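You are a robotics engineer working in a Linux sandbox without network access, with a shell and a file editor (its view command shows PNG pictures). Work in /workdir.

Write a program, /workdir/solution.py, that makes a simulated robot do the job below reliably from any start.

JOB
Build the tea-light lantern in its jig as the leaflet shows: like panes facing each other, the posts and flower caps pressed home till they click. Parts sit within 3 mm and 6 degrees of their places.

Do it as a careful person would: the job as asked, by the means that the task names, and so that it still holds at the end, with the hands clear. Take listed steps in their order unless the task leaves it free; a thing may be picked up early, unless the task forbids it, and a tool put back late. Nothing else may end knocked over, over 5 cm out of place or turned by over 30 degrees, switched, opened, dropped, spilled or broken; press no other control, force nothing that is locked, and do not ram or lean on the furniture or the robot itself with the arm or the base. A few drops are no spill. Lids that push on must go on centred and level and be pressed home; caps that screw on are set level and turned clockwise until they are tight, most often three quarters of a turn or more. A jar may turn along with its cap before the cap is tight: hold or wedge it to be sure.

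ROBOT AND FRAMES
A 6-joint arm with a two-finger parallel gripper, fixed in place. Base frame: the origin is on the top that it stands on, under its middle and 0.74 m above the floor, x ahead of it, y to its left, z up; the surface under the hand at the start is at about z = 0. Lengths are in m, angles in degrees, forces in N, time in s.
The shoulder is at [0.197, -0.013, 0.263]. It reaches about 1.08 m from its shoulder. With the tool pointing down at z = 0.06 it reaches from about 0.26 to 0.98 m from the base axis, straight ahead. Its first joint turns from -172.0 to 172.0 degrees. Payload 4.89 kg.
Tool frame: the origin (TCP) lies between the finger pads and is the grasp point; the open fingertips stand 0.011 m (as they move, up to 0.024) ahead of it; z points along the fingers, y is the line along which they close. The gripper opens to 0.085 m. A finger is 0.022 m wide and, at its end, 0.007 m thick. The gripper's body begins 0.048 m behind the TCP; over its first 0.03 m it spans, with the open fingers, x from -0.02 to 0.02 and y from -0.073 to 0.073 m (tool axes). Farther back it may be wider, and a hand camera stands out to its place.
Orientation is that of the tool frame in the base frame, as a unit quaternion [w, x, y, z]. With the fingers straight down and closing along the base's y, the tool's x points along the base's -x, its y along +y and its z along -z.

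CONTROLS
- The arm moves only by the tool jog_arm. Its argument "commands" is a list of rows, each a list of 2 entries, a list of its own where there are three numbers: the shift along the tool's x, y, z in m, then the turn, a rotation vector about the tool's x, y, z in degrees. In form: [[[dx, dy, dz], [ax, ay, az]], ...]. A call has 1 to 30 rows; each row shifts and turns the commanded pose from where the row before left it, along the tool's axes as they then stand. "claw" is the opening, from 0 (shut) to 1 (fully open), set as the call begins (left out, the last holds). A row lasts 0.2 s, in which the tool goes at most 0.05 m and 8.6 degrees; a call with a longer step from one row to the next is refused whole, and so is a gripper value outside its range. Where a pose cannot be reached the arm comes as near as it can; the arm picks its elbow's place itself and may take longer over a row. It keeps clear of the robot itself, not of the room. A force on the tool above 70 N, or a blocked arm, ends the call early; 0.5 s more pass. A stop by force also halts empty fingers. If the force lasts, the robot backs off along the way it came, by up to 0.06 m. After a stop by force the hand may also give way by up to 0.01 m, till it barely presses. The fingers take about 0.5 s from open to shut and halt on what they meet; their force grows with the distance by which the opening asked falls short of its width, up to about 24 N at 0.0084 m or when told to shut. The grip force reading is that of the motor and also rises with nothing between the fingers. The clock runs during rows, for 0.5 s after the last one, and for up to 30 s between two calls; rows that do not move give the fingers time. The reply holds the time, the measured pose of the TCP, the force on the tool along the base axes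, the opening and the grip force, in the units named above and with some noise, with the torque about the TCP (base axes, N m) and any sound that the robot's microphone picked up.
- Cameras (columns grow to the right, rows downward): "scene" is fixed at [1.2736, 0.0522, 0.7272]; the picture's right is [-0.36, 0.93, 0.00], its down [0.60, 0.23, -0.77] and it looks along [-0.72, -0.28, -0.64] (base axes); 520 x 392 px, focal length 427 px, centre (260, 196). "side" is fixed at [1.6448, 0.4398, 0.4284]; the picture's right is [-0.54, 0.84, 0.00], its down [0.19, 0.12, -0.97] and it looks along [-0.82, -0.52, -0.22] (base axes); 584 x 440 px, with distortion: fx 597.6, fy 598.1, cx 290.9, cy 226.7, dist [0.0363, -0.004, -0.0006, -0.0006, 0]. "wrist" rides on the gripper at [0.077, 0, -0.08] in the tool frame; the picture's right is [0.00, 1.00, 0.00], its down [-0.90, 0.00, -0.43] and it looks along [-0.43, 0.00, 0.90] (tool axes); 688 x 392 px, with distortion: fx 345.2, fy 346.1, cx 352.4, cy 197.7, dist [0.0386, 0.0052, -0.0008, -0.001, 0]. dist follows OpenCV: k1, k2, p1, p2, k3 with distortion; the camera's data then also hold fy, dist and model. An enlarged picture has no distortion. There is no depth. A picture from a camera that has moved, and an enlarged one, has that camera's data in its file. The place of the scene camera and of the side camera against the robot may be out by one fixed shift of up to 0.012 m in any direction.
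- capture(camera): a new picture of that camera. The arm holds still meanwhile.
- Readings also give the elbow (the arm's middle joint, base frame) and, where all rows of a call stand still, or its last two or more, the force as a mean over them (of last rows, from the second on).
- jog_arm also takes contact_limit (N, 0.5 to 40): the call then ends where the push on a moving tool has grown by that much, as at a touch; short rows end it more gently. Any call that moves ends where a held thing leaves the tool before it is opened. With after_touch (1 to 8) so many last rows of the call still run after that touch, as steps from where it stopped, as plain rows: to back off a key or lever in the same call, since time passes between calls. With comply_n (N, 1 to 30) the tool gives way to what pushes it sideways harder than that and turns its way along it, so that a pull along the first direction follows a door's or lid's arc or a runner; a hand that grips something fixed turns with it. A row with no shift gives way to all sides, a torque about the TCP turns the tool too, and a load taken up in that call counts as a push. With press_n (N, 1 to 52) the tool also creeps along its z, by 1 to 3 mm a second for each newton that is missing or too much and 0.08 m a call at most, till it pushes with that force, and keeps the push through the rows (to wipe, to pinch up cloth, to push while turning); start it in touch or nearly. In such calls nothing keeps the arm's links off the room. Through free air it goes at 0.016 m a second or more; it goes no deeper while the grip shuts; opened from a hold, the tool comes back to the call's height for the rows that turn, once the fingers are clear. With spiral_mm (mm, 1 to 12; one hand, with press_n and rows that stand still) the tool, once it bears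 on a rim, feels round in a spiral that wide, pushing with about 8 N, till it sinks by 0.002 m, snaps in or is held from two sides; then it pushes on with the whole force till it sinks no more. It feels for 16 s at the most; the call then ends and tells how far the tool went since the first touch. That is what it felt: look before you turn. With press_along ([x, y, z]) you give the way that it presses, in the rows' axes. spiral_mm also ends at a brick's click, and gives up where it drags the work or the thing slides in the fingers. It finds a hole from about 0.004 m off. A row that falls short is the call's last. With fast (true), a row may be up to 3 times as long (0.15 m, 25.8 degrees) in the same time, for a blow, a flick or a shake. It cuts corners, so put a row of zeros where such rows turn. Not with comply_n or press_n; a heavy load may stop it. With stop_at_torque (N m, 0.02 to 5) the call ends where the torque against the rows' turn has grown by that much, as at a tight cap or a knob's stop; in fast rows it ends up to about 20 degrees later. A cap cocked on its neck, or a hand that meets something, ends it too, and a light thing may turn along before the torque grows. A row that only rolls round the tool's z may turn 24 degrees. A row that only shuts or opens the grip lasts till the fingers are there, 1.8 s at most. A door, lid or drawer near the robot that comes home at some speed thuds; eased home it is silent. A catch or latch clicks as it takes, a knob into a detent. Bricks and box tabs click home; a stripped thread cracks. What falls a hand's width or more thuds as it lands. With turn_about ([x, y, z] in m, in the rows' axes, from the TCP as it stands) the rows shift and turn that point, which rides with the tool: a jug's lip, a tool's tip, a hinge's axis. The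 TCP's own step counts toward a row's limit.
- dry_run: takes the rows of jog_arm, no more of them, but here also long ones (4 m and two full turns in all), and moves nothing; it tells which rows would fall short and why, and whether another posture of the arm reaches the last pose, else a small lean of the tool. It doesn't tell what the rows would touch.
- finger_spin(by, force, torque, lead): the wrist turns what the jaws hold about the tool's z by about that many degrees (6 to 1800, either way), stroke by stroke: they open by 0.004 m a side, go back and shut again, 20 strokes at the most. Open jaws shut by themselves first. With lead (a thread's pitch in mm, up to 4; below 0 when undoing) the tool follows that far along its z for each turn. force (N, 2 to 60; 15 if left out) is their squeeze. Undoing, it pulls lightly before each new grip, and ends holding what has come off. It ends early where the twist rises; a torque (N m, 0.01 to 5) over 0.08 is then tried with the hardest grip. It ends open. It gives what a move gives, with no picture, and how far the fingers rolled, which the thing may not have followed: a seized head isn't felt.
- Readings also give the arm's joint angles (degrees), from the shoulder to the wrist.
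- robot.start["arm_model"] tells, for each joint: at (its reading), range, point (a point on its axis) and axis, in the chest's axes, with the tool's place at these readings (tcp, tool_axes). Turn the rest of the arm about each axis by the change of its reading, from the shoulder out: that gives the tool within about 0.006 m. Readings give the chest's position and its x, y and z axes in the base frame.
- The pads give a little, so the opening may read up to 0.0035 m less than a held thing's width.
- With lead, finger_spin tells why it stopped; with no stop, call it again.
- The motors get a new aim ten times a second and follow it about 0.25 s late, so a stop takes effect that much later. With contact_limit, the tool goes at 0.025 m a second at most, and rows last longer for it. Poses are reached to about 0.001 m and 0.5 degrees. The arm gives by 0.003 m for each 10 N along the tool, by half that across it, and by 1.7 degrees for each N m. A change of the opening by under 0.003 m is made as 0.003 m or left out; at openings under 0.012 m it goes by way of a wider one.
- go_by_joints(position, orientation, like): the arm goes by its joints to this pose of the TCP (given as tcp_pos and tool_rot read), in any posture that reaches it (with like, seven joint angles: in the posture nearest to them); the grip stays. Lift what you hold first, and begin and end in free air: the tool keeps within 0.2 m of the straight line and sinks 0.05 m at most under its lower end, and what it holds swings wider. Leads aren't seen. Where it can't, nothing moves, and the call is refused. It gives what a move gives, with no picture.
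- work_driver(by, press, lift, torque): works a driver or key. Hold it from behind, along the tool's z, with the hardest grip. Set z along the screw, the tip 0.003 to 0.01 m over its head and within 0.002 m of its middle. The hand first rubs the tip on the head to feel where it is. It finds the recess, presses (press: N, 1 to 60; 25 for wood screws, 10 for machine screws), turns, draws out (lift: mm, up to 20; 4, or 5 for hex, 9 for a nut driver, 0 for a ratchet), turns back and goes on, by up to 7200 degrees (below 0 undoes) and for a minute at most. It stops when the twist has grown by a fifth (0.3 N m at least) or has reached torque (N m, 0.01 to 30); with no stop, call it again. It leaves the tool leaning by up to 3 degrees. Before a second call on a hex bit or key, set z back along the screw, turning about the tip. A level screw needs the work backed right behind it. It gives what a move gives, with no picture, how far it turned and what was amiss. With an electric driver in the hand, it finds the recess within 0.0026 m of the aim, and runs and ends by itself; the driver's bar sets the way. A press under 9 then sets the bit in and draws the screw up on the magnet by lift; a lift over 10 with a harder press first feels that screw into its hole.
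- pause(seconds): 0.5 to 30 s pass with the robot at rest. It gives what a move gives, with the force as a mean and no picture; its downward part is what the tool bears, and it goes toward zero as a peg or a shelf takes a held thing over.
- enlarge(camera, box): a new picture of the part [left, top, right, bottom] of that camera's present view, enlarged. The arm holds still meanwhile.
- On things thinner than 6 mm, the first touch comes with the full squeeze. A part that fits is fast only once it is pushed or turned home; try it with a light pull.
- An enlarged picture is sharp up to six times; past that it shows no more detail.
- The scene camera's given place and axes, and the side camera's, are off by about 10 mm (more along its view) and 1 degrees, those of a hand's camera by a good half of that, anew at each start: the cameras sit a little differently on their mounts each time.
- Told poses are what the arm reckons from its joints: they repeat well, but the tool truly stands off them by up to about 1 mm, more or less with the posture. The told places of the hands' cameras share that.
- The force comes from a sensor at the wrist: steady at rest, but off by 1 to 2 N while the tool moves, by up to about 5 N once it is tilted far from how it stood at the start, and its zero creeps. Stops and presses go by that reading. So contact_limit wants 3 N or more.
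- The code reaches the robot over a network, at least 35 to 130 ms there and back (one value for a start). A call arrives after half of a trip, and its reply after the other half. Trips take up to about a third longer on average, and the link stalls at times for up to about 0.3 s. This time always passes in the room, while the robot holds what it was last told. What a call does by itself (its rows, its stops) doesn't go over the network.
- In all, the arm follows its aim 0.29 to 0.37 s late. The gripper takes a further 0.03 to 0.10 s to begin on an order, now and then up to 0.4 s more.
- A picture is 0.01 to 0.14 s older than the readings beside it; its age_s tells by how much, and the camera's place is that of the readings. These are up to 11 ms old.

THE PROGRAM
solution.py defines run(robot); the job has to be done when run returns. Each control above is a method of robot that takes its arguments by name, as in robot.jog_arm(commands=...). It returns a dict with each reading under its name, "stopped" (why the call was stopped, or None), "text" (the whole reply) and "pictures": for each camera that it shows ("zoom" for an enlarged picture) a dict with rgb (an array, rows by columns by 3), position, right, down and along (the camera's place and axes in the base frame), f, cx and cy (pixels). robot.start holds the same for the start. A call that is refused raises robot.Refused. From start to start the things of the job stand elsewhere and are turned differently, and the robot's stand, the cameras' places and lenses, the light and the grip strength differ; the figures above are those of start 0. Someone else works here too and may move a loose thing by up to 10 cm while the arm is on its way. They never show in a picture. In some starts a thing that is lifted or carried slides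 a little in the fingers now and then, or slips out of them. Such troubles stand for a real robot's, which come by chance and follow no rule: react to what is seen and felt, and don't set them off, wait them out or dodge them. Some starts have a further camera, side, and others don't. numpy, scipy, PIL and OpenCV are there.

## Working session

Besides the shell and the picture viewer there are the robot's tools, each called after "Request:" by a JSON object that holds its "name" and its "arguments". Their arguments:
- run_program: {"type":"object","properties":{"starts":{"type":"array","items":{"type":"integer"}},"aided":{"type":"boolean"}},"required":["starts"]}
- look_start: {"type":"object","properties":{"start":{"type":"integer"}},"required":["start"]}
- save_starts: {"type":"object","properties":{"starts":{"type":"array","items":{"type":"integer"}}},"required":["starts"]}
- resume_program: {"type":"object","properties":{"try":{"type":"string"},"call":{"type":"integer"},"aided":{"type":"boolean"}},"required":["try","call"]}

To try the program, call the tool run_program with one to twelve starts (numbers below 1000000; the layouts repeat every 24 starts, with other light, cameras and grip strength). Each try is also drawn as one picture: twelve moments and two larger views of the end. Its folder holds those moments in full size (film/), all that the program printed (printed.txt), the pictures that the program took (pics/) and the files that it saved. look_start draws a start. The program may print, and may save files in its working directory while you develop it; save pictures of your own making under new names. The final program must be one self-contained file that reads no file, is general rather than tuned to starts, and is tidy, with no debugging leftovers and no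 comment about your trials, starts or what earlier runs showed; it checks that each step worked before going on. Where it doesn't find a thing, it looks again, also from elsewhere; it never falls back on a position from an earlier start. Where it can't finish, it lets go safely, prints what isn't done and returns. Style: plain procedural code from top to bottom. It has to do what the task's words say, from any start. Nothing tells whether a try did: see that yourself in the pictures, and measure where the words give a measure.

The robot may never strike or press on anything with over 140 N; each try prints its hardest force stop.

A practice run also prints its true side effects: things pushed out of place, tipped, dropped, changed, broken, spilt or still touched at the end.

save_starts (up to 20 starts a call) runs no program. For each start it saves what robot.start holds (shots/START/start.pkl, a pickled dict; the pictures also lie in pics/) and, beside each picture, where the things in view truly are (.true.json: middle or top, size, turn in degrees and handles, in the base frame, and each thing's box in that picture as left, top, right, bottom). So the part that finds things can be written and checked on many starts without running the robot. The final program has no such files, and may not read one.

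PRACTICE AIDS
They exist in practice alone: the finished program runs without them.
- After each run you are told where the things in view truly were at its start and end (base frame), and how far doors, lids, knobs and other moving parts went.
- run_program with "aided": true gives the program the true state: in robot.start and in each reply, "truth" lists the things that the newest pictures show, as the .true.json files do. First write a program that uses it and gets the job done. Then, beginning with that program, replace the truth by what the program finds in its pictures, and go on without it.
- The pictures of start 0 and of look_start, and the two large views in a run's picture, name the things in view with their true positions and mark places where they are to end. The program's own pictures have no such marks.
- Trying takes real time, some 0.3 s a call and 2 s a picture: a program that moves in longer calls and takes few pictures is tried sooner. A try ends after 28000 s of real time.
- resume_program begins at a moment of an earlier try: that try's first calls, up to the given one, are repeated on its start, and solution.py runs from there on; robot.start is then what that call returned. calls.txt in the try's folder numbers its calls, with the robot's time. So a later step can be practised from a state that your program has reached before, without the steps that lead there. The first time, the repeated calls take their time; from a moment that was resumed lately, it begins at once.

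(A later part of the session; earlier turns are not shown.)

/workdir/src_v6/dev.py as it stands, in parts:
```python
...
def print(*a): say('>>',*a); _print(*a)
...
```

Request:
{"name": "run_program", "arguments": {"starts": [125], "aided": true}}

```text
start 125: the program ran to its end; ended at 170 s after 99 calls; force stops 3, the hardest at 98 N; side effects: none; picture: runs/049_start125/film.png
truly, at the start (base frame, m): brass cup middle [0.412, -0.315, 0.006], turned -73.0 degrees; pink tea light middle [0.283, 0.003, 0.008], turned -91.0 degrees; orange pane middle [0.815, -0.124, 0.054], turned 9.0 degrees; blue pane middle [0.928, -0.106, 0.054], turned 9.0 degrees; orange pane middle [0.919, -0.05, 0.054], turned 9.0 degrees; blue pane middle [0.806, -0.068, 0.054], turned 9.0 degrees; roof frame middle [0.434, -0.055, 0.011], turned -111.0 degrees; corner post middle [0.812, -0.309, 0.068], turned 0.0 degrees; corner post middle [0.867, -0.31, 0.068], turned 0.0 degrees; corner post middle [0.922, -0.31, 0.068], turned 0.0 degrees; corner post middle [0.977, -0.31, 0.068], turned 0.0 degrees; flower cap middle [0.278, -0.353, 0.026], turned 5.0 degrees; flower cap middle [0.273, -0.301, 0.026], turned 55.0 degrees; flower cap middle [0.269, -0.25, 0.026], turned 105.0 degrees; flower cap middle [0.265, -0.198, 0.026], turned 155.0 degrees; peg strip middle [0.271, -0.276, 0.014], turned 5.0 degrees
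truly, at the end (base frame, m): brass cup middle [0.412, -0.315, 0.006], turned -73.0 degrees; pink tea light middle [0.283, 0.003, 0.008], turned -91.0 degrees; orange pane middle [0.815, -0.124, 0.054], turned 9.0 degrees; blue pane middle [0.928, -0.106, 0.054], turned 9.0 degrees; orange pane middle [0.919, -0.05, 0.054], turned 9.0 degrees; blue pane middle [0.806, -0.068, 0.054], turned 9.0 degrees; roof frame middle [0.434, -0.055, 0.011], turned -111.0 degrees; corner post middle [0.812, -0.309, 0.068], turned 0.0 degrees; corner post middle [0.867, -0.31, 0.068], turned 0.0 degrees; corner post middle [0.922, -0.31, 0.068], turned 0.0 degrees; corner post middle [0.977, -0.31, 0.068], turned 0.0 degrees; flower cap middle [0.278, -0.353, 0.026], turned 5.0 degrees; flower cap middle [0.273, -0.301, 0.026], turned 55.0 degrees; flower cap middle [0.269, -0.25, 0.026], turned 105.0 degrees; flower cap middle [0.265, -0.198, 0.026], turned 155.0 degrees; leaflet middle [0.539, 0.17, 0.133], turned -4.0 degrees
The survey: the arm did not get where it was sent.
The survey: the arm did not get where it was sent.
The survey: the arm did not get where it was sent.
Stopped, as the things on the table could not all be found. Not done: cup, tea light, post, post, post, post, pane, pane, pane, pane, roof frame, cap, cap, cap, cap.
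```

View /workdir/pics/a.png

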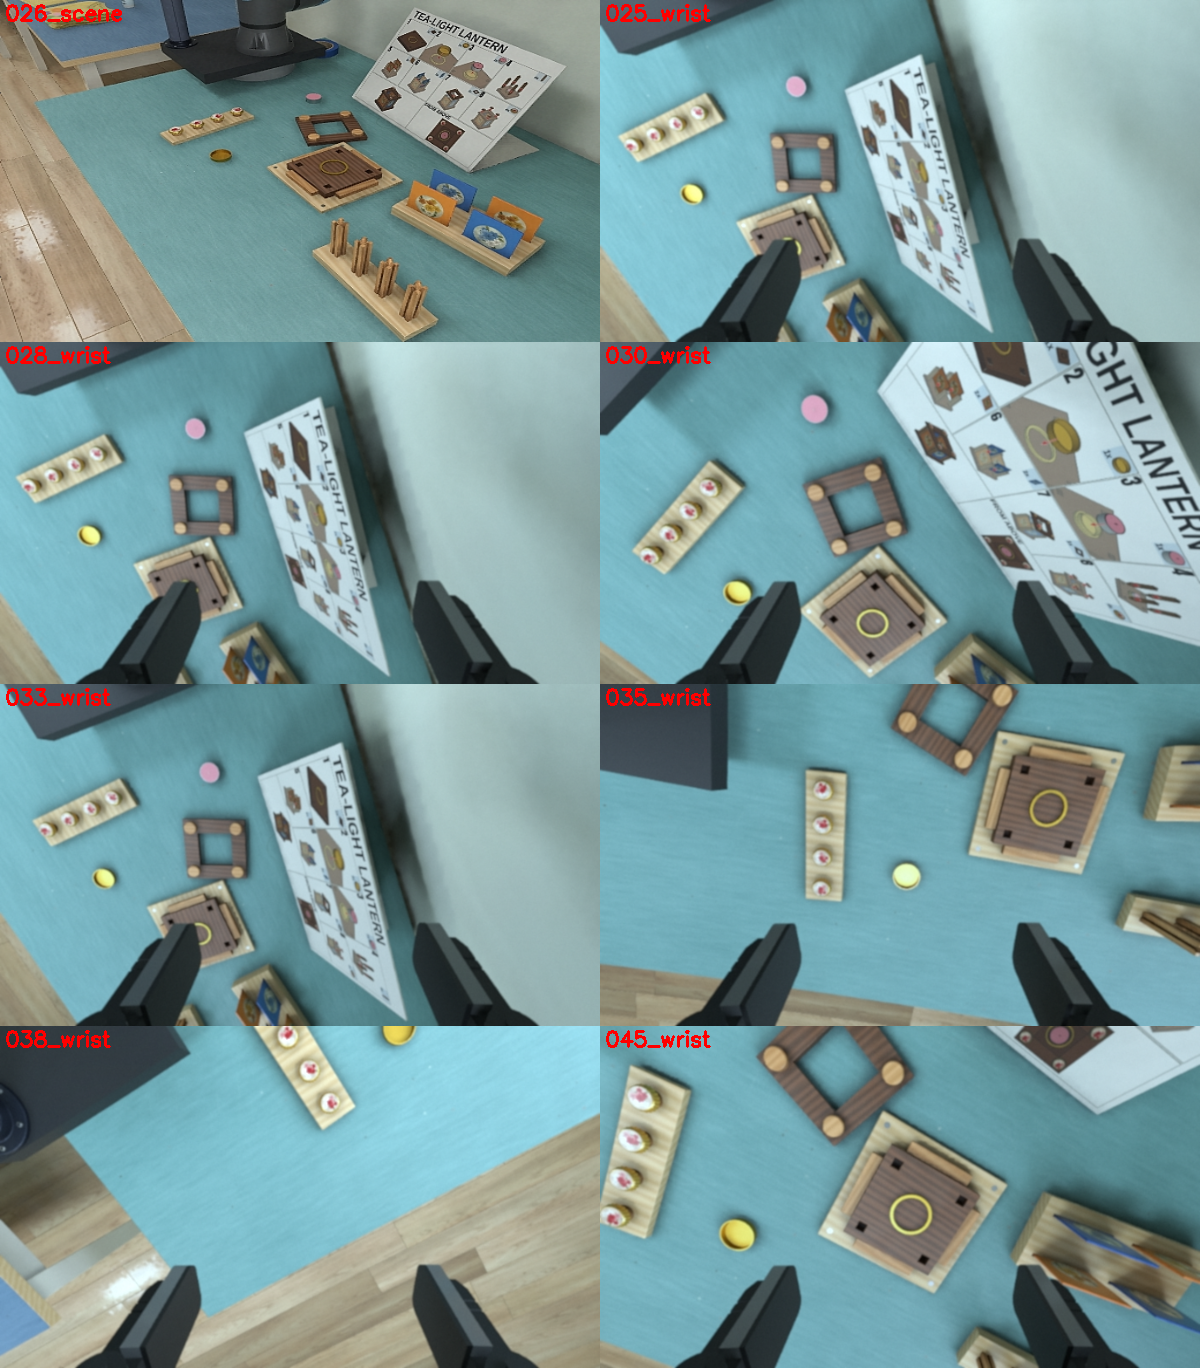

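```bash
cd /workdir && head -24 runs/049_start125/out.txt | cut -c1-220; cat src/25_search.py
```

```text
    1   guess foot 0.78, leaf 0.80, cap 0.66, roof 0.74, pane 0.91, post 0.74, tea  0.73, cup 0.88
    5   #0 look foot 0.84 d22
   26 calibrated True [600.0, -164.8, 0.0] [0.0, 0.0, 0.0] [0.4, -1.9, -5.7] [0.2, -0.1, 0.3]
   31   #8 look leaf 0.00 d510, cap 0.00 d53, tea  0.50 d31, cup 0.82 d21
   31   guess leaf 0.81
   34   #9 look leaf 0.00 d512, cap 0.00 d53, tea  0.50 d33, cup 0.81 d0
   37   #10 look leaf 0.63, cap 0.77 d23, roof 0.72 d23, tea  0.94 d31, cup 0.95 d2
   40   #11 look leaf 0.00 d494, cap 0.00 d23, tea  0.52 d5, cup 0.79 d1
   44   #12 look leaf 0.00, cap 0.79 d3, cup 0.66 d1
   47   #13 look leaf 0.00
   53   ! None stopped in row 23: the force on the tool passed its limit at [0.3691, 0.2497, 0.3956]
   53    travel touch True  395.6 [-0.8, -0.2, 0.5]
   54 >> The survey: the arm did not get where it was sent.
   54   guess foot 0.78 d20, leaf 0.81, cap 0.66 d23, roof 0.76 d24, pane 0.90 d2, post 0.74 d0, tea  0.79 d33, cup 0.90 d16
   60   #14 look foot 0.73 d20, cup 0.95 d17
   83 calibrated True [599.8, -164.8, 0.0] [0.0, 0.0, -0.1] [0.5, -1.8, -5.9] [0.2, -0.1, 0.3]
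   88   #22 look leaf 0.00 d512, cap 0.00 d13, tea  0.49 d30, cup 0.77 d2
   88   guess leaf 0.81
   90   #23 look leaf 0.00 d513, cap 0.00 d53, tea  0.48 d34, cup 0.78 d2
   93   #24 look leaf 0.62, cap 0.77 d22, roof 0.72 d23, tea  0.94 d33, cup 0.94 d2
   96   #25 look leaf 0.00 d500, cap 0.00 d59, tea  0.53 d5, cup 0.83 d2
  100   #26 look leaf 0.00, cap 0.80 d2, cup 0.89 d4
  104   #27 look leaf 0.00
  109   ! None stopped in row 24: the force on the tool passed its limit at [0.3691, 0.2513, 0.3946]


# ---------------------------------------------------------------- finding things by their colours
# A colour is the mean and spread of log red/green, log blue/green and log brightness, each taken
# against the table's own. A look is a list of patches: the colours that some points may (or may not) show.

COLOURS = {"table": ((0.00, 0.00, 0.00), (0.10, 0.08, 0.35)), "dark": ((0.57, -0.22, -0.50), (0.10, 0.08, 0.28)),
           "wood": ((0.44, -0.29, 0.15), (0.07, 0.09, 0.25)), "post": ((0.58, -0.39, -0.15), (0.07, 0.09, 0.35)),
           "brass": ((0.56, -1.00, -0.35), (0.11, 0.28, 0.55)), "pink": ((0.66, 0.09, 0.27), (0.13, 0.07, 0.30)),
           "orange": ((0.82, -0.70, -0.05), (0.12, 0.20, 0.35)), "blue": ((-0.10, 0.45, -0.25), (0.16, 0.17, 0.40)),
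           "white": ((0.31, 0.00, 0.35), (0.06, 0.06, 0.25)), "red": ((1.20, 0.10, -0.20), (0.30, 0.14, 0.45)),
           "gleam": ((0.30, -0.46, 0.36), (0.05, 0.16, 0.20)), "robot": ((0.26, 0.01, -0.80), (0.06, 0.06, 0.40))}


def colour_maps(view):
    """For each colour, how surely each pixel shows it. The panes' colours are spread, as they show edge-on."""
    if "maps" not in view:
        red, green, blue = np.moveaxis(np.log(cv2.GaussianBlur(view["rgb"].astype(np.float32), (0, 0), 0.6) + 10), 2, 0)
        shade = np.stack([red - green, blue - green, (red + green + blue) / 3], -1)
        table = (shade[..., 0] < -0.12) & (np.abs(shade[..., 1]) < 0.18)
        if table.mean() > 0.02:
            now["table"] = np.median(shade[table], 0)
        shade -= now.get("table", (-0.3, 0.0, 4.9))
        odds = {name: (1 + np.sum(((shade - mean) / spread) ** 2, -1) / 6) ** -4.5
                for name, (mean, spread) in COLOURS.items()}
        total = sum(odds.values()) + 0.003
        view["maps"] = {name: np.float32(odds[name] / total) for name in odds}
        for name in ("orange", "blue"):
            view["maps"][name] = cv2.dilate(view["maps"][name], np.ones((5, 5)))
    return view["maps"]


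def likeness(view, look, poses):
    """How well a thing at each of these poses would match the view, from 0 to 1."""
    maps, camera = colour_maps(view), lens(view)
    score = np.ones(len(poses))
    for colours, points in look:
        alive = np.flatnonzero(score > 0.02)
        chance = np.minimum(1, sum(maps[name] for name in colours.split() if name != "not"))
        chance = np.pad(1 - chance if colours.startswith("not") else chance, 1, constant_values=0.2)
        pixels = np.rint(project(view, carry(poses[alive], points), camera))
        columns, rows = np.clip(pixels + 1, 0, np.array(chance.shape[::-1]) - 1).astype(int).T
        score[alive] *= chance[rows, columns].mean(0)
    return np.where(score > 0.02, score, 0) ** (1 / len(look))


def visible(view, look, T):
    """The share of a look that is in the picture and not behind the robot."""
    pixels = project(view, carry(T, np.vstack([points for _, points in look])))
    columns, rows = np.rint(pixels[in_picture(view, pixels)]).astype(int).T
    return np.sum(colour_maps(view)["robot"][rows, columns] < 0.5) / len(pixels)


def search(view, look, period, near, radius, taken, step=0.008):
    """The best match of a look on the table, within a radius of a point and away from the poses
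    that are taken: its pose and its likeness."""
    def scores(look, places):
        return likeness(view, look, pose(places * [1, 1, 0], places * UP))

    across = np.arange(-radius, radius + step / 2, step)
    spots = grid(across, across, [0])
    spots = spots[np.linalg.norm(spots, axis=1) <= radius] + [*near[:2], 0]
    for T in taken:
        spots = spots[np.linalg.norm(spots - T[:3, 3], axis=1) > 0.1]
    spots = spots[scores([(look[0][0], look[0][1][:1])], spots) > 0.3]
    if not len(spots):
        return np.eye(4), 0.0
    places = copies(grid([0], [0], np.arange(0, period or 1, 10)), spots)
    rough = scores([(colours, points[::1 + len(points) // 12]) for colours, points in look], places)
    places = places[np.argsort(-rough)[:100]]
    for keep, shrink in ((12, 2), (4, 4), (2, 8), (1, 16)):
        places = places[np.argsort(-scores(look, places))[:keep]]
        moves = grid([-1, 0, 1], [-1, 0, 1], [-1, 0, 1] if period else [0]) * [step, step, 10] / shrink
        places = copies(np.vstack([moves, 2 * moves]), places)
    fine = scores(look, places)
    x, y, yaw = places[fine >= fine.max() - 0.002].mean(0)
    return pose((x, y, 0), yaw * UP), fine.max()


def likeness_in_all(views, look, poses):
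    return np.prod([0.1 + 0.9 * likeness(view, look, poses) for view in views], 0) ** (1 / len(views))


def search_in_space(views, look, attitudes, near, vacant):
    """The best few poses of a look in several views: at vacant places round a point, and leaning away
    from one of these attitudes by up to 60 degrees."""
    def scores(poses):
        upright = np.max(poses[:, 2, :3] @ attitudes[:, 2, :3].T, 1) > 0.5
        return likeness_in_all(views, look, poses) * upright * vacant(poses[:, :3, 3])

    colours, points = look[0]
    across, dice, count = np.arange(-0.18, 0.18, 0.005), np.random.default_rng(0), 15000
    spots = grid(near[0] + across, near[1] + across, np.arange(0.002, 0.16, 0.005))
    weights = likeness_in_all(views, [(colours, np.zeros((1, 3)))], pose(spots)) ** 6 / (spots[:, 2] + 0.02)
    spots = dice.choice(spots, 3 * count, p=weights / weights.sum())
    poses = (pose(spots[np.argsort(~vacant(spots))[:count]], dice.normal(0, 8, (count, 3)))
             @ pose(turn=dice.uniform(0, 360, (count, 1)) * UP) @ dice.choice(attitudes, count)
             @ pose(-dice.choice(points, count)))
    poses = poses[np.argsort(-scores(poses))[:80]]
    scales = [1000 * np.abs(points).max()] * 3 + [40] * 3
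    for spread in np.geomspace(0.4, 0.02, 20):
        moves = dice.normal(size=(30, 6)) * scales * np.linspace(0, spread, 30)[:, None]
        tries = poses[:, None] @ change(moves)
        poses = tries[np.arange(len(poses)), scores(tries.reshape(-1, 4, 4)).reshape(len(poses), -1).argmax(1)]
    best = []
    for T in poses[np.argsort(-scores(poses))]:
        if all(gap(T, other) > 0.01 for other in best):
            best.append(T)
    return best[:6]


def ring(radius, z, count=16):
    return circle(z * UP, radius, ANY, count)[:, :3]


def disc(radius, z):
    return np.vstack([z * UP, ring(radius / 2, z, 7), ring(radius, z)])


def outline(half_x, half_y, z):
    return oblong(z * UP, half_x, half_y, ANY, 11, part=1.0)[:, :3]
```

```bash
cd /workdir && python3 - <<'E'
import cv2,numpy as np,json
for f in ['026_scene','025_wrist','030_wrist','033_wrist','035_wrist','045_wrist']:
    im=cv2.imread(f'runs/048_start125/pics/{f}.png')[...,::-1]
    r,g,b=np.moveaxis(np.log(cv2.GaussianBlur(im.astype(np.float32),(0,0),.6)+10),2,0)
    s=np.stack([r-g,b-g,(r+g+b)/3],-1); t=(s[...,0]<-.12)&(abs(s[...,1])<.18)
    print(f,t.mean().round(2),np.median(s[t],0).round(2),np.histogram(s[t][:,0],np.arange(-.7,-.09,.04))[0]*100//t.sum())
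    if f=='025_wrist':
        for n,(x,y) in dict(table=(150,150),table2=(50,100),wall=(550,100),wall2=(450,50),leaf=(420,330),leaf2=(300,120)).items(): print('   ',n,im[y,x],s[y-2:y+3,x-2:x+3].mean((0,1)).round(2))
E
ls shots | head -30; ls shots | wc -l; ls runs/*/log.pkl | wc -l; du -sh runs; cat sim.py | head -60
```

```text
026_scene 0.48 [-0.3 -0.   4.9] [ 0  0  0  0  0  0  0  0  3 48 37  4  3  1  0]
025_wrist 0.84 [-0.17  0.03  5.18] [ 0  0  0  0  0  0  3 28 11  1  0  0  2 47  3]
    table [123 186 198] [-0.39  0.06  5.17]
    table2 [131 200 214] [-0.39  0.06  5.24]
    wall [168 198 197] [-0.15 -0.01  5.29]
    wall2 [196 229 230] [-0.15  0.01  5.42]
    leaf [198 224 233] [-0.12  0.04  5.42]
    leaf2 [209 237 245] [-0.12  0.04  5.48]
030_wrist 0.63 [-0.38  0.06  5.02] [ 0  0  0  0  0  0  8 46 12  1  0  1  5 13  9]
033_wrist 0.83 [-0.19  0.04  5.1 ] [ 0  0  0  0  0  0  3 30 11  1  0  0  3 45  3]
035_wrist 0.79 [-0.38  0.06  5.08] [ 0  0  0  0  0  0  7 46 25  3  0  1  3  9  2]
045_wrist 0.7 [-0.39  0.06  5.01] [ 0  0  0  0  0  0 14 49 19  1  0  2  2  4  4]
0
1
10
11
12
13
14
15
16
17
18
19
2
20
21
22
23
3
4
5
6
7
8
9
24
166
18G	runs
"""offline planner test: kinematics only"""
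import sys,pickle,numpy as np,time
from off import *
import off
G=globals()
exec(''.join(open(f).read() for f in sorted(glob.glob('/workdir/src/[0-9]*.py'))))
np.set_printoptions(suppress=True,precision=3)
def layouts():
    try: return pickle.load(open('layouts.pkl','rb'))
    except FileNotFoundError: pass
    import tab; out={}
    for s in range(24):
        d=pickle.load(open(f'shots/{s}/start.pkl','rb')); TT=tab.truth(s); known.clear(); now['scene']=view_of(d['pictures']['scene']); waiting.update({kind: SLOTS.get(kind, np.zeros((1, 3))) for kind in PARTS})
        guess('foot'); [guess(n) for n in wanted()]; sh=[]
        for n,tn in [('cup','brass cup'),('tea light','pink tea light'),('post','corner post'),('pane','pane'),('roof frame','roof frame'),('cap','flower cap')]:
            L=[t for t in TT if tn in t['name']]; c=np.mean([t['centre'] for t in L],0)*[1,1,0]
            if n in known and n!='pane': sh.append(c-known[n][:3,3])
            known[n]=pose(c,L[0]['yaw']*UP) if n=='pane' else pose(c,turn_of(known[n]))
        for n in('foot','leaflet'): known[n]=shifted(known[n],np.median(sh,0))
        out[s]=(dict(known),{k:v for k,v in d.items() if k!='pictures'})
    pickle.dump(out,open('layouts.pkl','wb')); return out
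LL=layouts()
class Robot:
    class Refused(Exception): pass
    def __init__(s,d): s.start=d; w,x,y,z=d['tool_rot']; s.T=pose(d['tcp_pos'],Rotation.from_quat([x,y,z,w]).as_rotvec(degrees=True)); s.w=.085; s.t=0; s.worst={}
    def jog_arm(s,commands,claw=None,contact_limit=None,press_n=None,**k):
        for sh,tu in commands:
            assert np.linalg.norm(sh)<=.05 and np.linalg.norm(tu)<=8.6
            s.T=s.T@pose(sh,tu); s.t+=.2 if not contact_limit else max(.2,np.linalg.norm(sh)/.025)
            p=posture(s.T); b=obstacles(); r=room(s.T,hand_balls(s.w),b)
            if 'foot' in known and 'leaflet' in known: s.worst['wall']=min(s.worst.get('wall',9),r[2:4].min())
            s.worst['smin']=min(s.worst.get('smin',9),p[2]); s.worst['smax']=max(s.worst.get('smax',0),p[2]); s.worst['roll']=max(s.worst.get('roll',0),abs(p[1]))
        s.t+=.6
        if claw is not None: s.w=max(claw*.0852,now['part']['width'] if claw==0 else 0)
        q=Rotation.from_matrix(s.T[:3,:3]).as_quat()
        return dict(tcp_pos=s.T[:3,3],tool_rot=[q[3],*q[:3]],gripper_width=s.w,stopped='touch' if contact_limit==4 else None,heard='snap' if press_n else None)
    def dry_run(s,commands): assert len(commands)<=30; return dict(text='')
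def snap(*a,**k): return {}
def guess(name): known[name]=TRUE[name]; return True
def measure(model,T,*a,**k): return T,1.0,{}
def likeness(*a): return [1.0]
def fit(views,model,T,*a,**k): return T,1.0,np.eye(4)
def visible(*a): return 1.0
def search(view,look,period,near,radius,taken):
    f=sys._getframe(1).f_locals; return TRUE[f['other']],0.9*(f['other']==f['name'])
def colour_at(T): slot=(inverse(known['pane'])@T)[:3,3]; return 'orange' if slot[0]*slot[1]>0 else 'blue'
_install=install
def install(part): now['part']=part; _install(part)
_choose=choose_hold
def choose_hold(*a):
    h,T=_choose(*a)
    if h['tilt']: TILTS.append((sys._getframe(1).f_code.co_name,h['kind'],int(h['tilt'])))
    return h,T
if __name__=='__main__':
    for s in map(int,sys.argv[1:]):
        TRUE,d=LL[s%24]; TRUE=dict(TRUE); TILTS=[]; r=Robot(d); t0=time.time(); sys.stdout.write(f'{s} ')
        run(r); print('   ',round(r.t),'s',{k:round(float(v),3) for k,v in r.worst.items()},TILTS,round(time.time()-t0))
```

```bash
cd /workdir && df -h . | tail -1; cat > t49.py <<'E'
import cv2,numpy as np,glob,sys
def refs(f):
    im=cv2.imread(f)[...,::-1]
    r,g,b=np.moveaxis(np.log(cv2.GaussianBlur(im.astype(np.float32),(0,0),.6)+10)[::3,::3],2,0)
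    s=np.stack([r-g,b-g,(r+g+b)/3],-1); t=(s[...,0]<-.12)&(abs(s[...,1])<.18)
    if t.mean()<.02: return None
    v=s[t]; out=[np.median(v,0)]
    for q,w in((5,.15),(10,.12),(15,.1)):
        out.append(np.median(v[v[:,0]<np.percentile(v[:,0],q)+w],0))
    return out
allv=[]
for d in sorted(glob.glob('runs/04[678]_start*')):
    for cam in('wrist','scene'):
        fs=sorted(glob.glob(d+f'/pics/*_{cam}.png')); R=[(f,refs(f)) for f in fs]; R=[(f,r) for f,r in R if r]
        A=np.array([r for f,r in R]); m=np.median(A[:,2],0); dev=A[...,0]-m[0]
        if cam=='wrist': print(d[5:],len(R),m.round(2),'max dev',np.abs(dev).max(0).round(2),'n>.06',(np.abs(dev)>.06).sum(0), end=' ')
        else: print('scene',A[0,:,0].round(2))
        allv.append(A-A[:,:1])
A=np.vstack(allv); print(np.median(A,0).round(3)); print(np.percentile(np.abs(A),95,0).round(3))
E
python3 t49.py
```

```text
/dev/vda        252G   20G   62G  24% /
046_start100 37 [-0.33  0.01  4.9 ] max dev [0.02 0.02 0.02 0.02] n>.06 [0 0 0 0] scene [-0.26 -0.26 -0.26 -0.26]
046_start101 30 [-0.28  0.    4.95] max dev [0.02 0.02 0.02 0.02] n>.06 [0 0 0 0] scene [-0.32 -0.32 -0.32 -0.32]
046_start102 37 [-0.28 -0.01  4.9 ] max dev [0.03 0.03 0.03 0.03] n>.06 [0 0 0 0] scene [-0.32 -0.32 -0.32 -0.32]
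046_start103 34 [-0.29 -0.03  4.98] max dev [0.02 0.02 0.02 0.02] n>.06 [0 0 0 0] scene [-0.29 -0.3  -0.3  -0.3 ]
046_start104 32 [-0.3   0.01  4.88] max dev [0.01 0.01 0.01 0.02] n>.06 [0 0 0 0] scene [-0.32 -0.33 -0.33 -0.33]
046_start105 33 [-0.34  0.03  4.85] max dev [0.02 0.02 0.02 0.02] n>.06 [0 0 0 0] scene [-0.34 -0.34 -0.34 -0.34]
046_start106 32 [-0.26 -0.03  4.83] max dev [0.02 0.02 0.02 0.02] n>.06 [0 0 0 0] scene [-0.31 -0.31 -0.32 -0.32]
046_start107 36 [-0.28  0.01  4.87] max dev [0.02 0.02 0.02 0.02] n>.06 [0 0 0 0] scene [-0.27 -0.27 -0.27 -0.27]
046_start108 33 [-0.28 -0.    4.88] max dev [0.03 0.03 0.03 0.03] n>.06 [0 0 0 0] scene [-0.31 -0.31 -0.31 -0.31]
046_start109 33 [-0.29 -0.02  4.9 ] max dev [0.02 0.02 0.02 0.02] n>.06 [0 0 0 0] scene [-0.28 -0.28 -0.28 -0.28]
046_start98 30 [-0.3  -0.01  4.96] max dev [0.02 0.02 0.02 0.02] n>.06 [0 0 0 0] scene [-0.32 -0.32 -0.32 -0.32]
046_start99 36 [-0.29  0.    5.09] max dev [0.04 0.04 0.04 0.04] n>.06 [0 0 0 0] scene [-0.31 -0.31 -0.31 -0.31]
047_start110 32 [-0.3   0.02  4.85] max dev [0.03 0.03 0.03 0.03] n>.06 [0 0 0 0] scene [-0.3 -0.3 -0.3 -0.3]
047_start111 32 [-0.3  -0.02  4.93] max dev [0.02 0.02 0.02 0.02] n>.06 [0 0 0 0] scene [-0.31 -0.31 -0.31 -0.31]
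047_start112 35 [-0.28 -0.02  4.98] max dev [0.01 0.01 0.01 0.02] n>.06 [0 0 0 0] scene [-0.27 -0.27 -0.27 -0.27]
047_start113 32 [-0.26 -0.04  4.84] max dev [0.03 0.03 0.03 0.03] n>.06 [0 0 0 0] scene [-0.33 -0.33 -0.33 -0.33]
047_start114 36 [-0.3  -0.02  4.93] max dev [0.02 0.02 0.02 0.02] n>.06 [0 0 0 0] scene [-0.33 -0.33 -0.33 -0.33]
047_start115 31 [-0.35  0.03  5.06] max dev [0.02 0.02 0.02 0.02] n>.06 [0 0 0 0] scene [-0.32 -0.32 -0.32 -0.32]
047_start116 34 [-0.29  0.    4.92] max dev [0.02 0.02 0.03 0.03] n>.06 [0 0 0 0] scene [-0.32 -0.32 -0.33 -0.33]
047_start117 33 [-0.34  0.02  4.9 ] max dev [0.02 0.02 0.02 0.02] n>.06 [0 0 0 0] scene [-0.28 -0.28 -0.28 -0.28]
047_start118 39 [-0.29 -0.02  4.9 ] max dev [0.02 0.02 0.02 0.02] n>.06 [0 0 0 0] scene [-0.29 -0.29 -0.29 -0.29]
047_start119 32 [-0.31  0.    4.91] max dev [0.02 0.01 0.01 0.01] n>.06 [0 0 0 0] scene [-0.31 -0.31 -0.31 -0.31]
047_start120 32 [-0.36  0.03  4.87] max dev [0.02 0.02 0.02 0.02] n>.06 [0 0 0 0] scene [-0.31 -0.31 -0.31 -0.31]
047_start121 38 [-0.38  0.06  4.85] max dev [0.02 0.02 0.02 0.02] n>.06 [0 0 0 0] scene [-0.33 -0.33 -0.33 -0.33]
048_start122 32 [-0.21 -0.06  4.91] max dev [0.02 0.02 0.02 0.02] n>.06 [0 0 0 0] scene [-0.27 -0.27 -0.27 -0.27]
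048_start123 39 [-0.33  0.02  4.99] max dev [0.03 0.03 0.03 0.03] n>.06 [0 0 0 0] scene [-0.34 -0.34 -0.34 -0.34]
048_start124 36 [-0.28 -0.02  4.88] max dev [0.02 0.02 0.02 0.02] n>.06 [0 0 0 0] scene [-0.3 -0.3 -0.3 -0.3]
048_start125 22 [-0.39  0.06  5.07] max dev [0.22 0.01 0.01 0.01] n>.06 [9 0 0 0] scene [-0.3  -0.3  -0.3  -0.31]
048_start126 34 [-0.3   0.01  4.98] max dev [0.03 0.03 0.03 0.03] n>.06 [0 0 0 0] scene [-0.29 -0.29 -0.29 -0.29]
048_start127 38 [-0.28 -0.02  4.89] max dev [0.02 0.02 0.02 0.02] n>.06 [0 0 0 0] scene [-0.3 -0.3 -0.3 -0.3]
048_start128 35 [-0.28  0.    5.04] max dev [0.02 0.02 0.02 0.02] n>.06 [0 0 0 0] scene [-0.29 -0.29 -0.29 -0.29]
048_start129 35 [-0.3  -0.03  4.88] max dev [0.02 0.02 0.02 0.02] n>.06 [0 0 0 0] scene [-0.31 -0.31 -0.31 -0.31]
048_start130 31 [-0.32  0.    4.93] max dev [0.02 0.02 0.02 0.02] n>.06 [0 0 0 0] scene [-0.32 -0.32 -0.32 -0.32]
048_start131 32 [-0.33  0.01  5.03] max dev [0.02 0.02 0.02 0.02] n>.06 [0 0 0 0] scene [-0.34 -0.35 -0.35 -0.35]
048_start132 33 [-0.31  0.01  4.86] max dev [0.02 0.02 0.02 0.02] n>.06 [0 0 0 0] scene [-0.31 -0.31 -0.31 -0.31]
048_start133 33 [-0.28 -0.01  4.94] max dev [0.03 0.03 0.03 0.03] n>.06 [0 0 0 0] scene [-0.29 -0.29 -0.29 -0.29]
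[[ 0.     0.     0.   ]
 [-0.     0.     0.002]
 [-0.001  0.     0.003]
 [-0.001  0.     0.003]]
[[0.    0.    0.   ]
 [0.003 0.001 0.019]
 [0.004 0.001 0.02 ]
 [0.004 0.001 0.021]]
```

```bash
cd /workdir && cp -r src src_v7 && sed -n 1,219p src/20_edges.py; cat ed.py
```

```text
# ---------------------------------------------------------------- pictures

def view_of(picture, tool=None):
    """A picture with its camera's told pose; for the wrist camera, with the tool's pose too."""
    view = dict(picture, told=pose(picture["position"]))
    view["told"][:3, :3] = Rotation.from_matrix(np.c_[picture["right"], picture["down"], picture["along"]]).as_matrix()
    if tool is not None:
        view["tool"] = pose(tool[:3, 3])
        view["tool"][:3, :3] = view["told"][:3, :3] @ LENS_AXES.T
    return view


def lens(view, mount=None):
    """The pose of a view's camera; mount is how the wrist camera sits off its nominal place."""
    if "tool" not in view:
        return view["told"]
    T = pose(LENS_AT)
    T[:3, :3] = LENS_AXES
    return view["tool"] @ T @ (now["mount"] if mount is None else mount)


def project(view, points, camera=None):
    d = carry(inverse(lens(view) if camera is None else camera), points)
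    depth = np.maximum(d[..., 2], 1e-3)
    x, y = d[..., 0] / depth, d[..., 1] / depth
    if "dist" in view:
        k1, k2, p1, p2, k3 = view["dist"]
        r = np.minimum(x * x + y * y, 4.0)
        g = 1 + r * (k1 + r * (k2 + r * k3))
        x, y = x * g + 2 * p1 * x * y + p2 * (r + 2 * x * x), y * g + p1 * (r + 2 * y * y) + 2 * p2 * x * y
    return np.stack([view["f"] * x + view["cx"] - 0.5, view.get("fy", view["f"]) * y + view["cy"] - 0.5], -1)


def in_picture(view, pixels):
    return np.all((pixels > 3) & (pixels < np.array(view["rgb"].shape[1::-1]) - 4), -1)


def snap(around=None, margin=0.008):
    """A wrist picture, enlarged round these points if any are given."""
    robot = now["robot"]
    if around is not None:
        frame = dict(now["frame"], tool=now["at"])
        pixels = project(frame, around)
        pad = margin * frame["f"] / np.linalg.norm(np.mean(around, 0) - lens(frame)[:3, 3])
        size = np.array(frame["rgb"].shape[1::-1], float)
        low, high = pixels.min(0) - pad, pixels.max(0) + pad
        half = size * np.clip(((high - low) / size).max(), 1 / 6, 1) / 2
        if half[0] < 0.45 * size[0]:
            middle = np.clip((low + high) / 2, half + 0.01, size - half - 0.01)
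            reply = robot.enlarge(camera="wrist", box=[*(middle - half).tolist(), *(middle + half).tolist()])
            return view_of(reply["pictures"]["zoom"], now["at"])
    now["frame"] = robot.capture(camera="wrist")["pictures"]["wrist"]
    return view_of(now["frame"], now["at"])


# ---------------------------------------------------------------- measuring things by their edges
# A row of an edge model is a point on an edge, the edge's direction, the way out across it, two
# directions that must face the camera (or zeros), and the colour that falls off on the way out.

BRIGHT, WARM, YELLOW, ANY = np.array([[0.4, 0.4, 0.2], [1.0, -0.6, -0.4], [0.4, 0.6, -0.7], [0, 0, 0]])
PINK, ORANGE, BLUE = np.array([[1.0, -1.0, 0.0], [0.8, -0.5, -0.6], [-0.6, -0.3, 0.9]])
ALWAYS, SIDE_SEEN, SIDE_HIDDEN = 0, 1, -1


def edge(start, end, out, colour, count=8, facing=(0, 0, 0), also_facing=(0, 0, 0)):
    start, end = np.array([start, end], float)
    along = (end - start) / np.linalg.norm(end - start)
    points = start + np.outer((np.arange(count) + 0.5) / count, end - start)
    return np.c_[points, np.tile(np.r_[along, out, facing, also_facing, colour], (count, 1))]


def oblong(middle, half_x, half_y, colour, count=8, when=ALWAYS, part=0.8):
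    rows = []
    for out in np.array([[1, 0, 0], [0, 1, 0], [-1, 0, 0], [0, -1, 0]]):
        centre = middle + out * [half_x, half_y, 0]
        reach = np.cross(UP, out) * [half_x, half_y, 0] * part
        rows.append(edge(centre - reach, centre + reach, out, colour, count, when * out))
    return np.vstack(rows)


def box_outline(middle, halves, colour):
    """The edges of a box where a face that is seen meets one that is hidden."""
    rows, faces = [], np.vstack([np.eye(3), -np.eye(3)])
    for seen in faces:
        for hidden in faces:
            centre, reach = middle + (seen + hidden) * halves, 0.85 * np.cross(seen, hidden) * halves
            if np.linalg.norm(reach) > 0.01:
                rows.append(edge(centre - reach, centre + reach, hidden, colour, 12, seen, -hidden))
    return np.vstack(rows)


def circle(middle, radius, colour, count=32, when=ALWAYS):
    angle = (np.arange(count) + 0.5) * 2 * np.pi / count
    out = np.c_[np.cos(angle), np.sin(angle), 0 * angle]
    return np.c_[middle + radius * out, np.cross(UP, out), out, when * out, 0 * out, np.tile(colour, (count, 1))]


def placed(T, model):
    turned = (model[:, 3:15].reshape(-1, 3) @ T[:3, :3].T).reshape(-1, 12)
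    return np.c_[carry(T, model[:, :3]), turned, model[:, 15:]]


def all_round(model, turn=90):
    both = np.vstack([model, placed(np.diag([1.0, -1, 1, 1]), model)])
    return np.vstack([placed(spin(yaw), both) for yaw in range(0, 360, turn)])


def shown(view, camera, model):
    """The rows of a model that face the camera: their pixels, the way out across them, and the pixels per m."""
    points = model[:, :3]
    sight = camera[:3, 3] - points
    pixels = project(view, points, camera)
    along, out = (project(view, points + 1e-4 * model[:, k:k + 3], camera) - pixels for k in (3, 6))
    across = along[:, ::-1] * [1, -1] / (np.linalg.norm(along, axis=1, keepdims=True) + 1e-12)
    across *= np.where(np.sum(across * out, 1, keepdims=True) < 0, -1, 1)
    facing = np.minimum(np.sum(model[:, 9:12] * sight, 1), np.sum(model[:, 12:15] * sight, 1)) >= 0
    rows = np.flatnonzero(facing & in_picture(view, pixels))
    return rows, pixels[rows], across[rows], view["f"] / np.median(np.abs(sight @ camera[:3, 2]))


def contrast(fall, colours):
    """How strongly falls of red, green and blue (last axis) show edges of these colours."""
    return np.where(colours.any(-1), np.sum(fall * colours, -1), 0.6 * np.linalg.norm(fall, axis=-1))


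def find_edges(view, camera, model, reach):
    """Where a model's edges show within reach of their places: the rows found, their pixels and
    normals, the pixels per m, and how many rows ought to show."""
    rows, pixels, across, scale = shown(view, camera, model)
    if not len(rows):
        return rows, pixels, across, scale, 0
    width = np.clip(reach * scale, 2.0, 60.0)
    steps = np.arange(-width - 2, width + 2.01, 0.5)
    image, each, along = view["rgb"].astype(np.float32), np.arange(len(rows)), across[:, ::-1] * [1, -1]
    profile = np.mean([cv2.remap(image, np.float32((pixels + k * along)[:, None] + steps[:, None] * across[:, None]),
                                 None, cv2.INTER_LINEAR, borderMode=cv2.BORDER_REPLICATE) for k in range(-2, 3)], 0)
    slope = contrast(-2 * gaussian_filter1d(profile, 2.0, axis=1, order=1), model[rows, None, 15:])
    best = (slope * (1 - 0.4 * (steps / width) ** 2))[:, 4:-4].argmax(1) + 4
    for _ in range(2):
        before, peak, after = (slope[each, best + k] for k in (-1, 0, 1))
        best = np.clip(best + (after > peak) - (before > peak), 1, len(steps) - 2)
    before, peak, after = (slope[each, best + k] for k in (-1, 0, 1))
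    offset = steps[best] + 0.25 * (before - after) / np.minimum(before - 2 * peak + after, -1e-6)
    clear = (peak > 1.5) & (peak >= before) & (peak >= after)
    return rows[clear], (pixels + offset[:, None] * across)[clear], across[clear], scale, len(rows)


def change(values):
    """The pose of three shifts in mm and three turns."""
    return pose(values[..., :3] / 1000, values[..., 3:6])


def scan(view, model, T, tries, grain):
    """Of these changes of a pose, which lie about a grain apart, how well each shows the edges."""
    rows, _, across, scale = shown(view, lens(view), placed(T, model))
    pixels = project(view, carry(T @ change(tries), model[rows, :3]))
    image = cv2.GaussianBlur(view["rgb"].astype(np.float32), (0, 0), max(0.7, 0.3 * grain * scale))
    last = np.array(image.shape[1::-1]) - 1
    aside = max(1, 0.5 * grain * scale) * across
    inside, outside = (np.clip(np.rint(there), 0, last).astype(int) for there in (pixels - aside, pixels + aside))
    fall = image[inside[..., 1], inside[..., 0]] - image[outside[..., 1], outside[..., 0]]
    return np.tanh(np.maximum(contrast(fall, model[rows, 15:]), 0) / 15).sum(1) / max(1, len(rows))


def rough_fits(views, model, T, spans):
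    """For each view, the change of a pose within these spans at which the edges show best, and its grain.
    The views have to agree unless the mount is in doubt too."""
    levers = [np.linalg.norm(np.delete(model[:, :3], axis, 1), axis=1).max() for axis in range(3)]
    for grain in np.arange(0.001, 0.01, 0.0005):
        steps = np.r_[[1000 * grain] * 3, np.degrees(grain / np.array(levers))]
        if np.prod(2 * (spans[:6] // steps) + 1) < 6000:
            break
    tries = grid(*(step * np.arange(-(span // step), span // step + 1) for span, step in zip(spans, steps)))
    evidence = np.array([scan(view, model, T, tries, grain) for view in views])
    if len(spans) == 6:
        evidence[:] = evidence.mean(0)
    return tries[np.argmax(evidence - 0.015 * np.sum((tries / np.maximum(spans[:6], 1e-6)) ** 2, 1), 1)], grain


def fit(views, model, T, spans):
    """Lay an edge model on the views. spans are how far its pose may be off along (mm) and about its
    own axes; six more of them fit the wrist camera's mount too. Gives the pose, the share of the
    edges that lie where it puts them, and the mount."""
    spans = np.array(spans, float)
    starts, grain = rough_fits(views, model, T, spans)
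    values, free = np.r_[np.mean(starts, 0), np.zeros(6)], np.flatnonzero(spans)

    def varied(amounts):
        values[free] = amounts
        return T @ change(values[:6]), now["mount"] @ change(values[6:])

    def misses(amounts):
        moved, mount = varied(amounts)
        parts = []
        for view, (rows, pixels, across, scale, _) in zip(views, found):
            expected = project(view, carry(moved, model[rows, :3]), lens(view, mount))
            parts.append(np.sum((expected - pixels) * across, 1) / scale * 1000)
        return np.concatenate(parts + [np.repeat(0.1 * amounts / spans[free], 50)])

    guesses, mount = [T @ change(start) for start in starts], now["mount"]
    for reach in np.geomspace(1.3 * grain, 0.0007, 3):
        found = [find_edges(view, lens(view, mount), placed(guessed, model), reach)
                 for view, guessed in zip(views, guesses)]
        if sum(len(rows) for rows, *_ in found) < 8:
            return T, 0.0, now["mount"]
        result = least_squares(misses, values[free], loss="cauchy", f_scale=200 * reach, xtol=1e-3, ftol=1e-4)
        moved, mount = varied(result.x)
        guesses = [moved] * len(views)
    limit = np.concatenate([np.full(len(rows), max(0.25 * min(2, len(views)), 600 / scale))
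                            for rows, _, _, scale, _ in found])
    return moved, np.sum(np.abs(result.fun[:len(limit)]) < limit) / sum(count for *_, count in found), mount


def measure(model, T, spans):
    """Take a close picture and lay a model on it. Gives its pose, the share of its edges that show, and the view."""
    view = snap(carry(T, model[:, :3]), 0.003 + max(spans[:3]) / 1000)
    return *fit([view], model, T, spans)[:2], view
import glob
def rep(a,b,count=1):
    hits=[f for f in sorted(glob.glob('/workdir/src/*.py')) if a in open(f).read()]
    if len(hits)>1: hits=[h for h in hits if "dev" not in h]
    assert len(hits)==1,(a[:60],hits)
    s=open(hits[0]).read(); assert count==0 or s.count(a)==count,(a[:60],s.count(a)); open(hits[0],'w').write(s.replace(a,b))
def redef(name,new):
    import re
    for f in sorted(glob.glob('/workdir/src/[0-9]*.py')):
        s=open(f).read(); m=re.search(r'^def '+name+r'\(.*?(?=^\S|\Z)',s,re.S|re.M)
        if m:
            tail=m.group(0)[len(m.group(0).rstrip('\n')):]
            open(f,'w').write(s[:m.start()]+(new.strip('\n')+tail if new.strip() else '')+s[m.end():]); return
    raise KeyError(name)
```

```bash
cd /workdir && cat > t50.py <<'E'
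import cv2,numpy as np,glob,sys
def sh(f):
    im=cv2.imread(f)[...,::-1]
    r,g,b=np.moveaxis(np.log(cv2.GaussianBlur(im.astype(np.float32),(0,0),.6)+10)[::3,::3],2,0)
    return np.stack([r-g,b-g,(r+g+b)/3],-1)
for d in ['runs/047_start121','runs/048_start122','runs/047_start120','runs/048_start124']:
    s=sh(sorted(glob.glob(d+'/pics/*_wrist.png'))[1]); t=(s[...,0]<-.1)&(abs(s[...,1])<.18); v=s[t]; tint=np.median(v[v[:,0]<np.percentile(v[:,0],10)+.12],0); print(d,tint.round(2))
    o=[]
    for f in sorted(glob.glob(d+'/pics/*_zoom.png')):
        s=sh(f); t=(s[...,0]<-.12)&(abs(s[...,1])<.18); a=np.median(s[t],0) if t.mean()>.02 else np.full(3,np.nan)
        t2=np.all(abs(s[...,:2]-tint[:2])<.1,-1); b=np.median(s[t2],0) if t2.mean()>.02 else np.full(3,np.nan)
        o.append(np.r_[a,b])
    o=np.array(o); print(len(o),np.isnan(o).sum(0)); print(np.nanpercentile(o,[0,5,50,95,100],0).round(2))
E
python3 t50.py
```

```text
runs/047_start121 [-0.37  0.06  4.94]
69 [5 5 5 8 8 8]
[[-0.4   0.03  3.96 -0.4   0.03  4.49]
 [-0.4   0.04  4.49 -0.4   0.04  4.55]
 [-0.37  0.05  4.71 -0.38  0.05  4.77]
 [-0.17  0.06  4.92 -0.36  0.06  4.92]
 [-0.14  0.07  4.96 -0.35  0.06  4.96]]
runs/048_start122 [-0.21 -0.06  4.82]
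62 [5 5 5 5 5 5]
[[-0.24 -0.08  4.61 -0.24 -0.08  4.61]
 [-0.23 -0.08  4.72 -0.23 -0.08  4.72]
 [-0.2  -0.07  4.88 -0.2  -0.07  4.88]
 [-0.18 -0.06  4.98 -0.18 -0.06  4.98]
 [-0.18 -0.05  5.05 -0.18 -0.05  5.05]]
runs/047_start120 [-0.35  0.03  4.84]
59 [3 3 3 4 4 4]
[[-0.38 -0.    4.41 -0.39  0.    4.58]
 [-0.38  0.01  4.59 -0.38  0.01  4.66]
 [-0.35  0.03  4.83 -0.35  0.03  4.85]
 [-0.29  0.03  4.95 -0.34  0.03  4.96]
 [-0.13  0.03  5.03 -0.33  0.04  5.03]]
runs/048_start124 [-0.27 -0.02  4.94]
72 [6 6 6 6 6 6]
[[-0.31 -0.05  4.58 -0.31 -0.05  4.58]
 [-0.29 -0.05  4.62 -0.29 -0.05  4.62]
 [-0.28 -0.03  4.8  -0.28 -0.03  4.8 ]
 [-0.26 -0.02  4.91 -0.26 -0.02  4.92]
 [-0.26 -0.02  4.97 -0.26 -0.02  4.97]]
```

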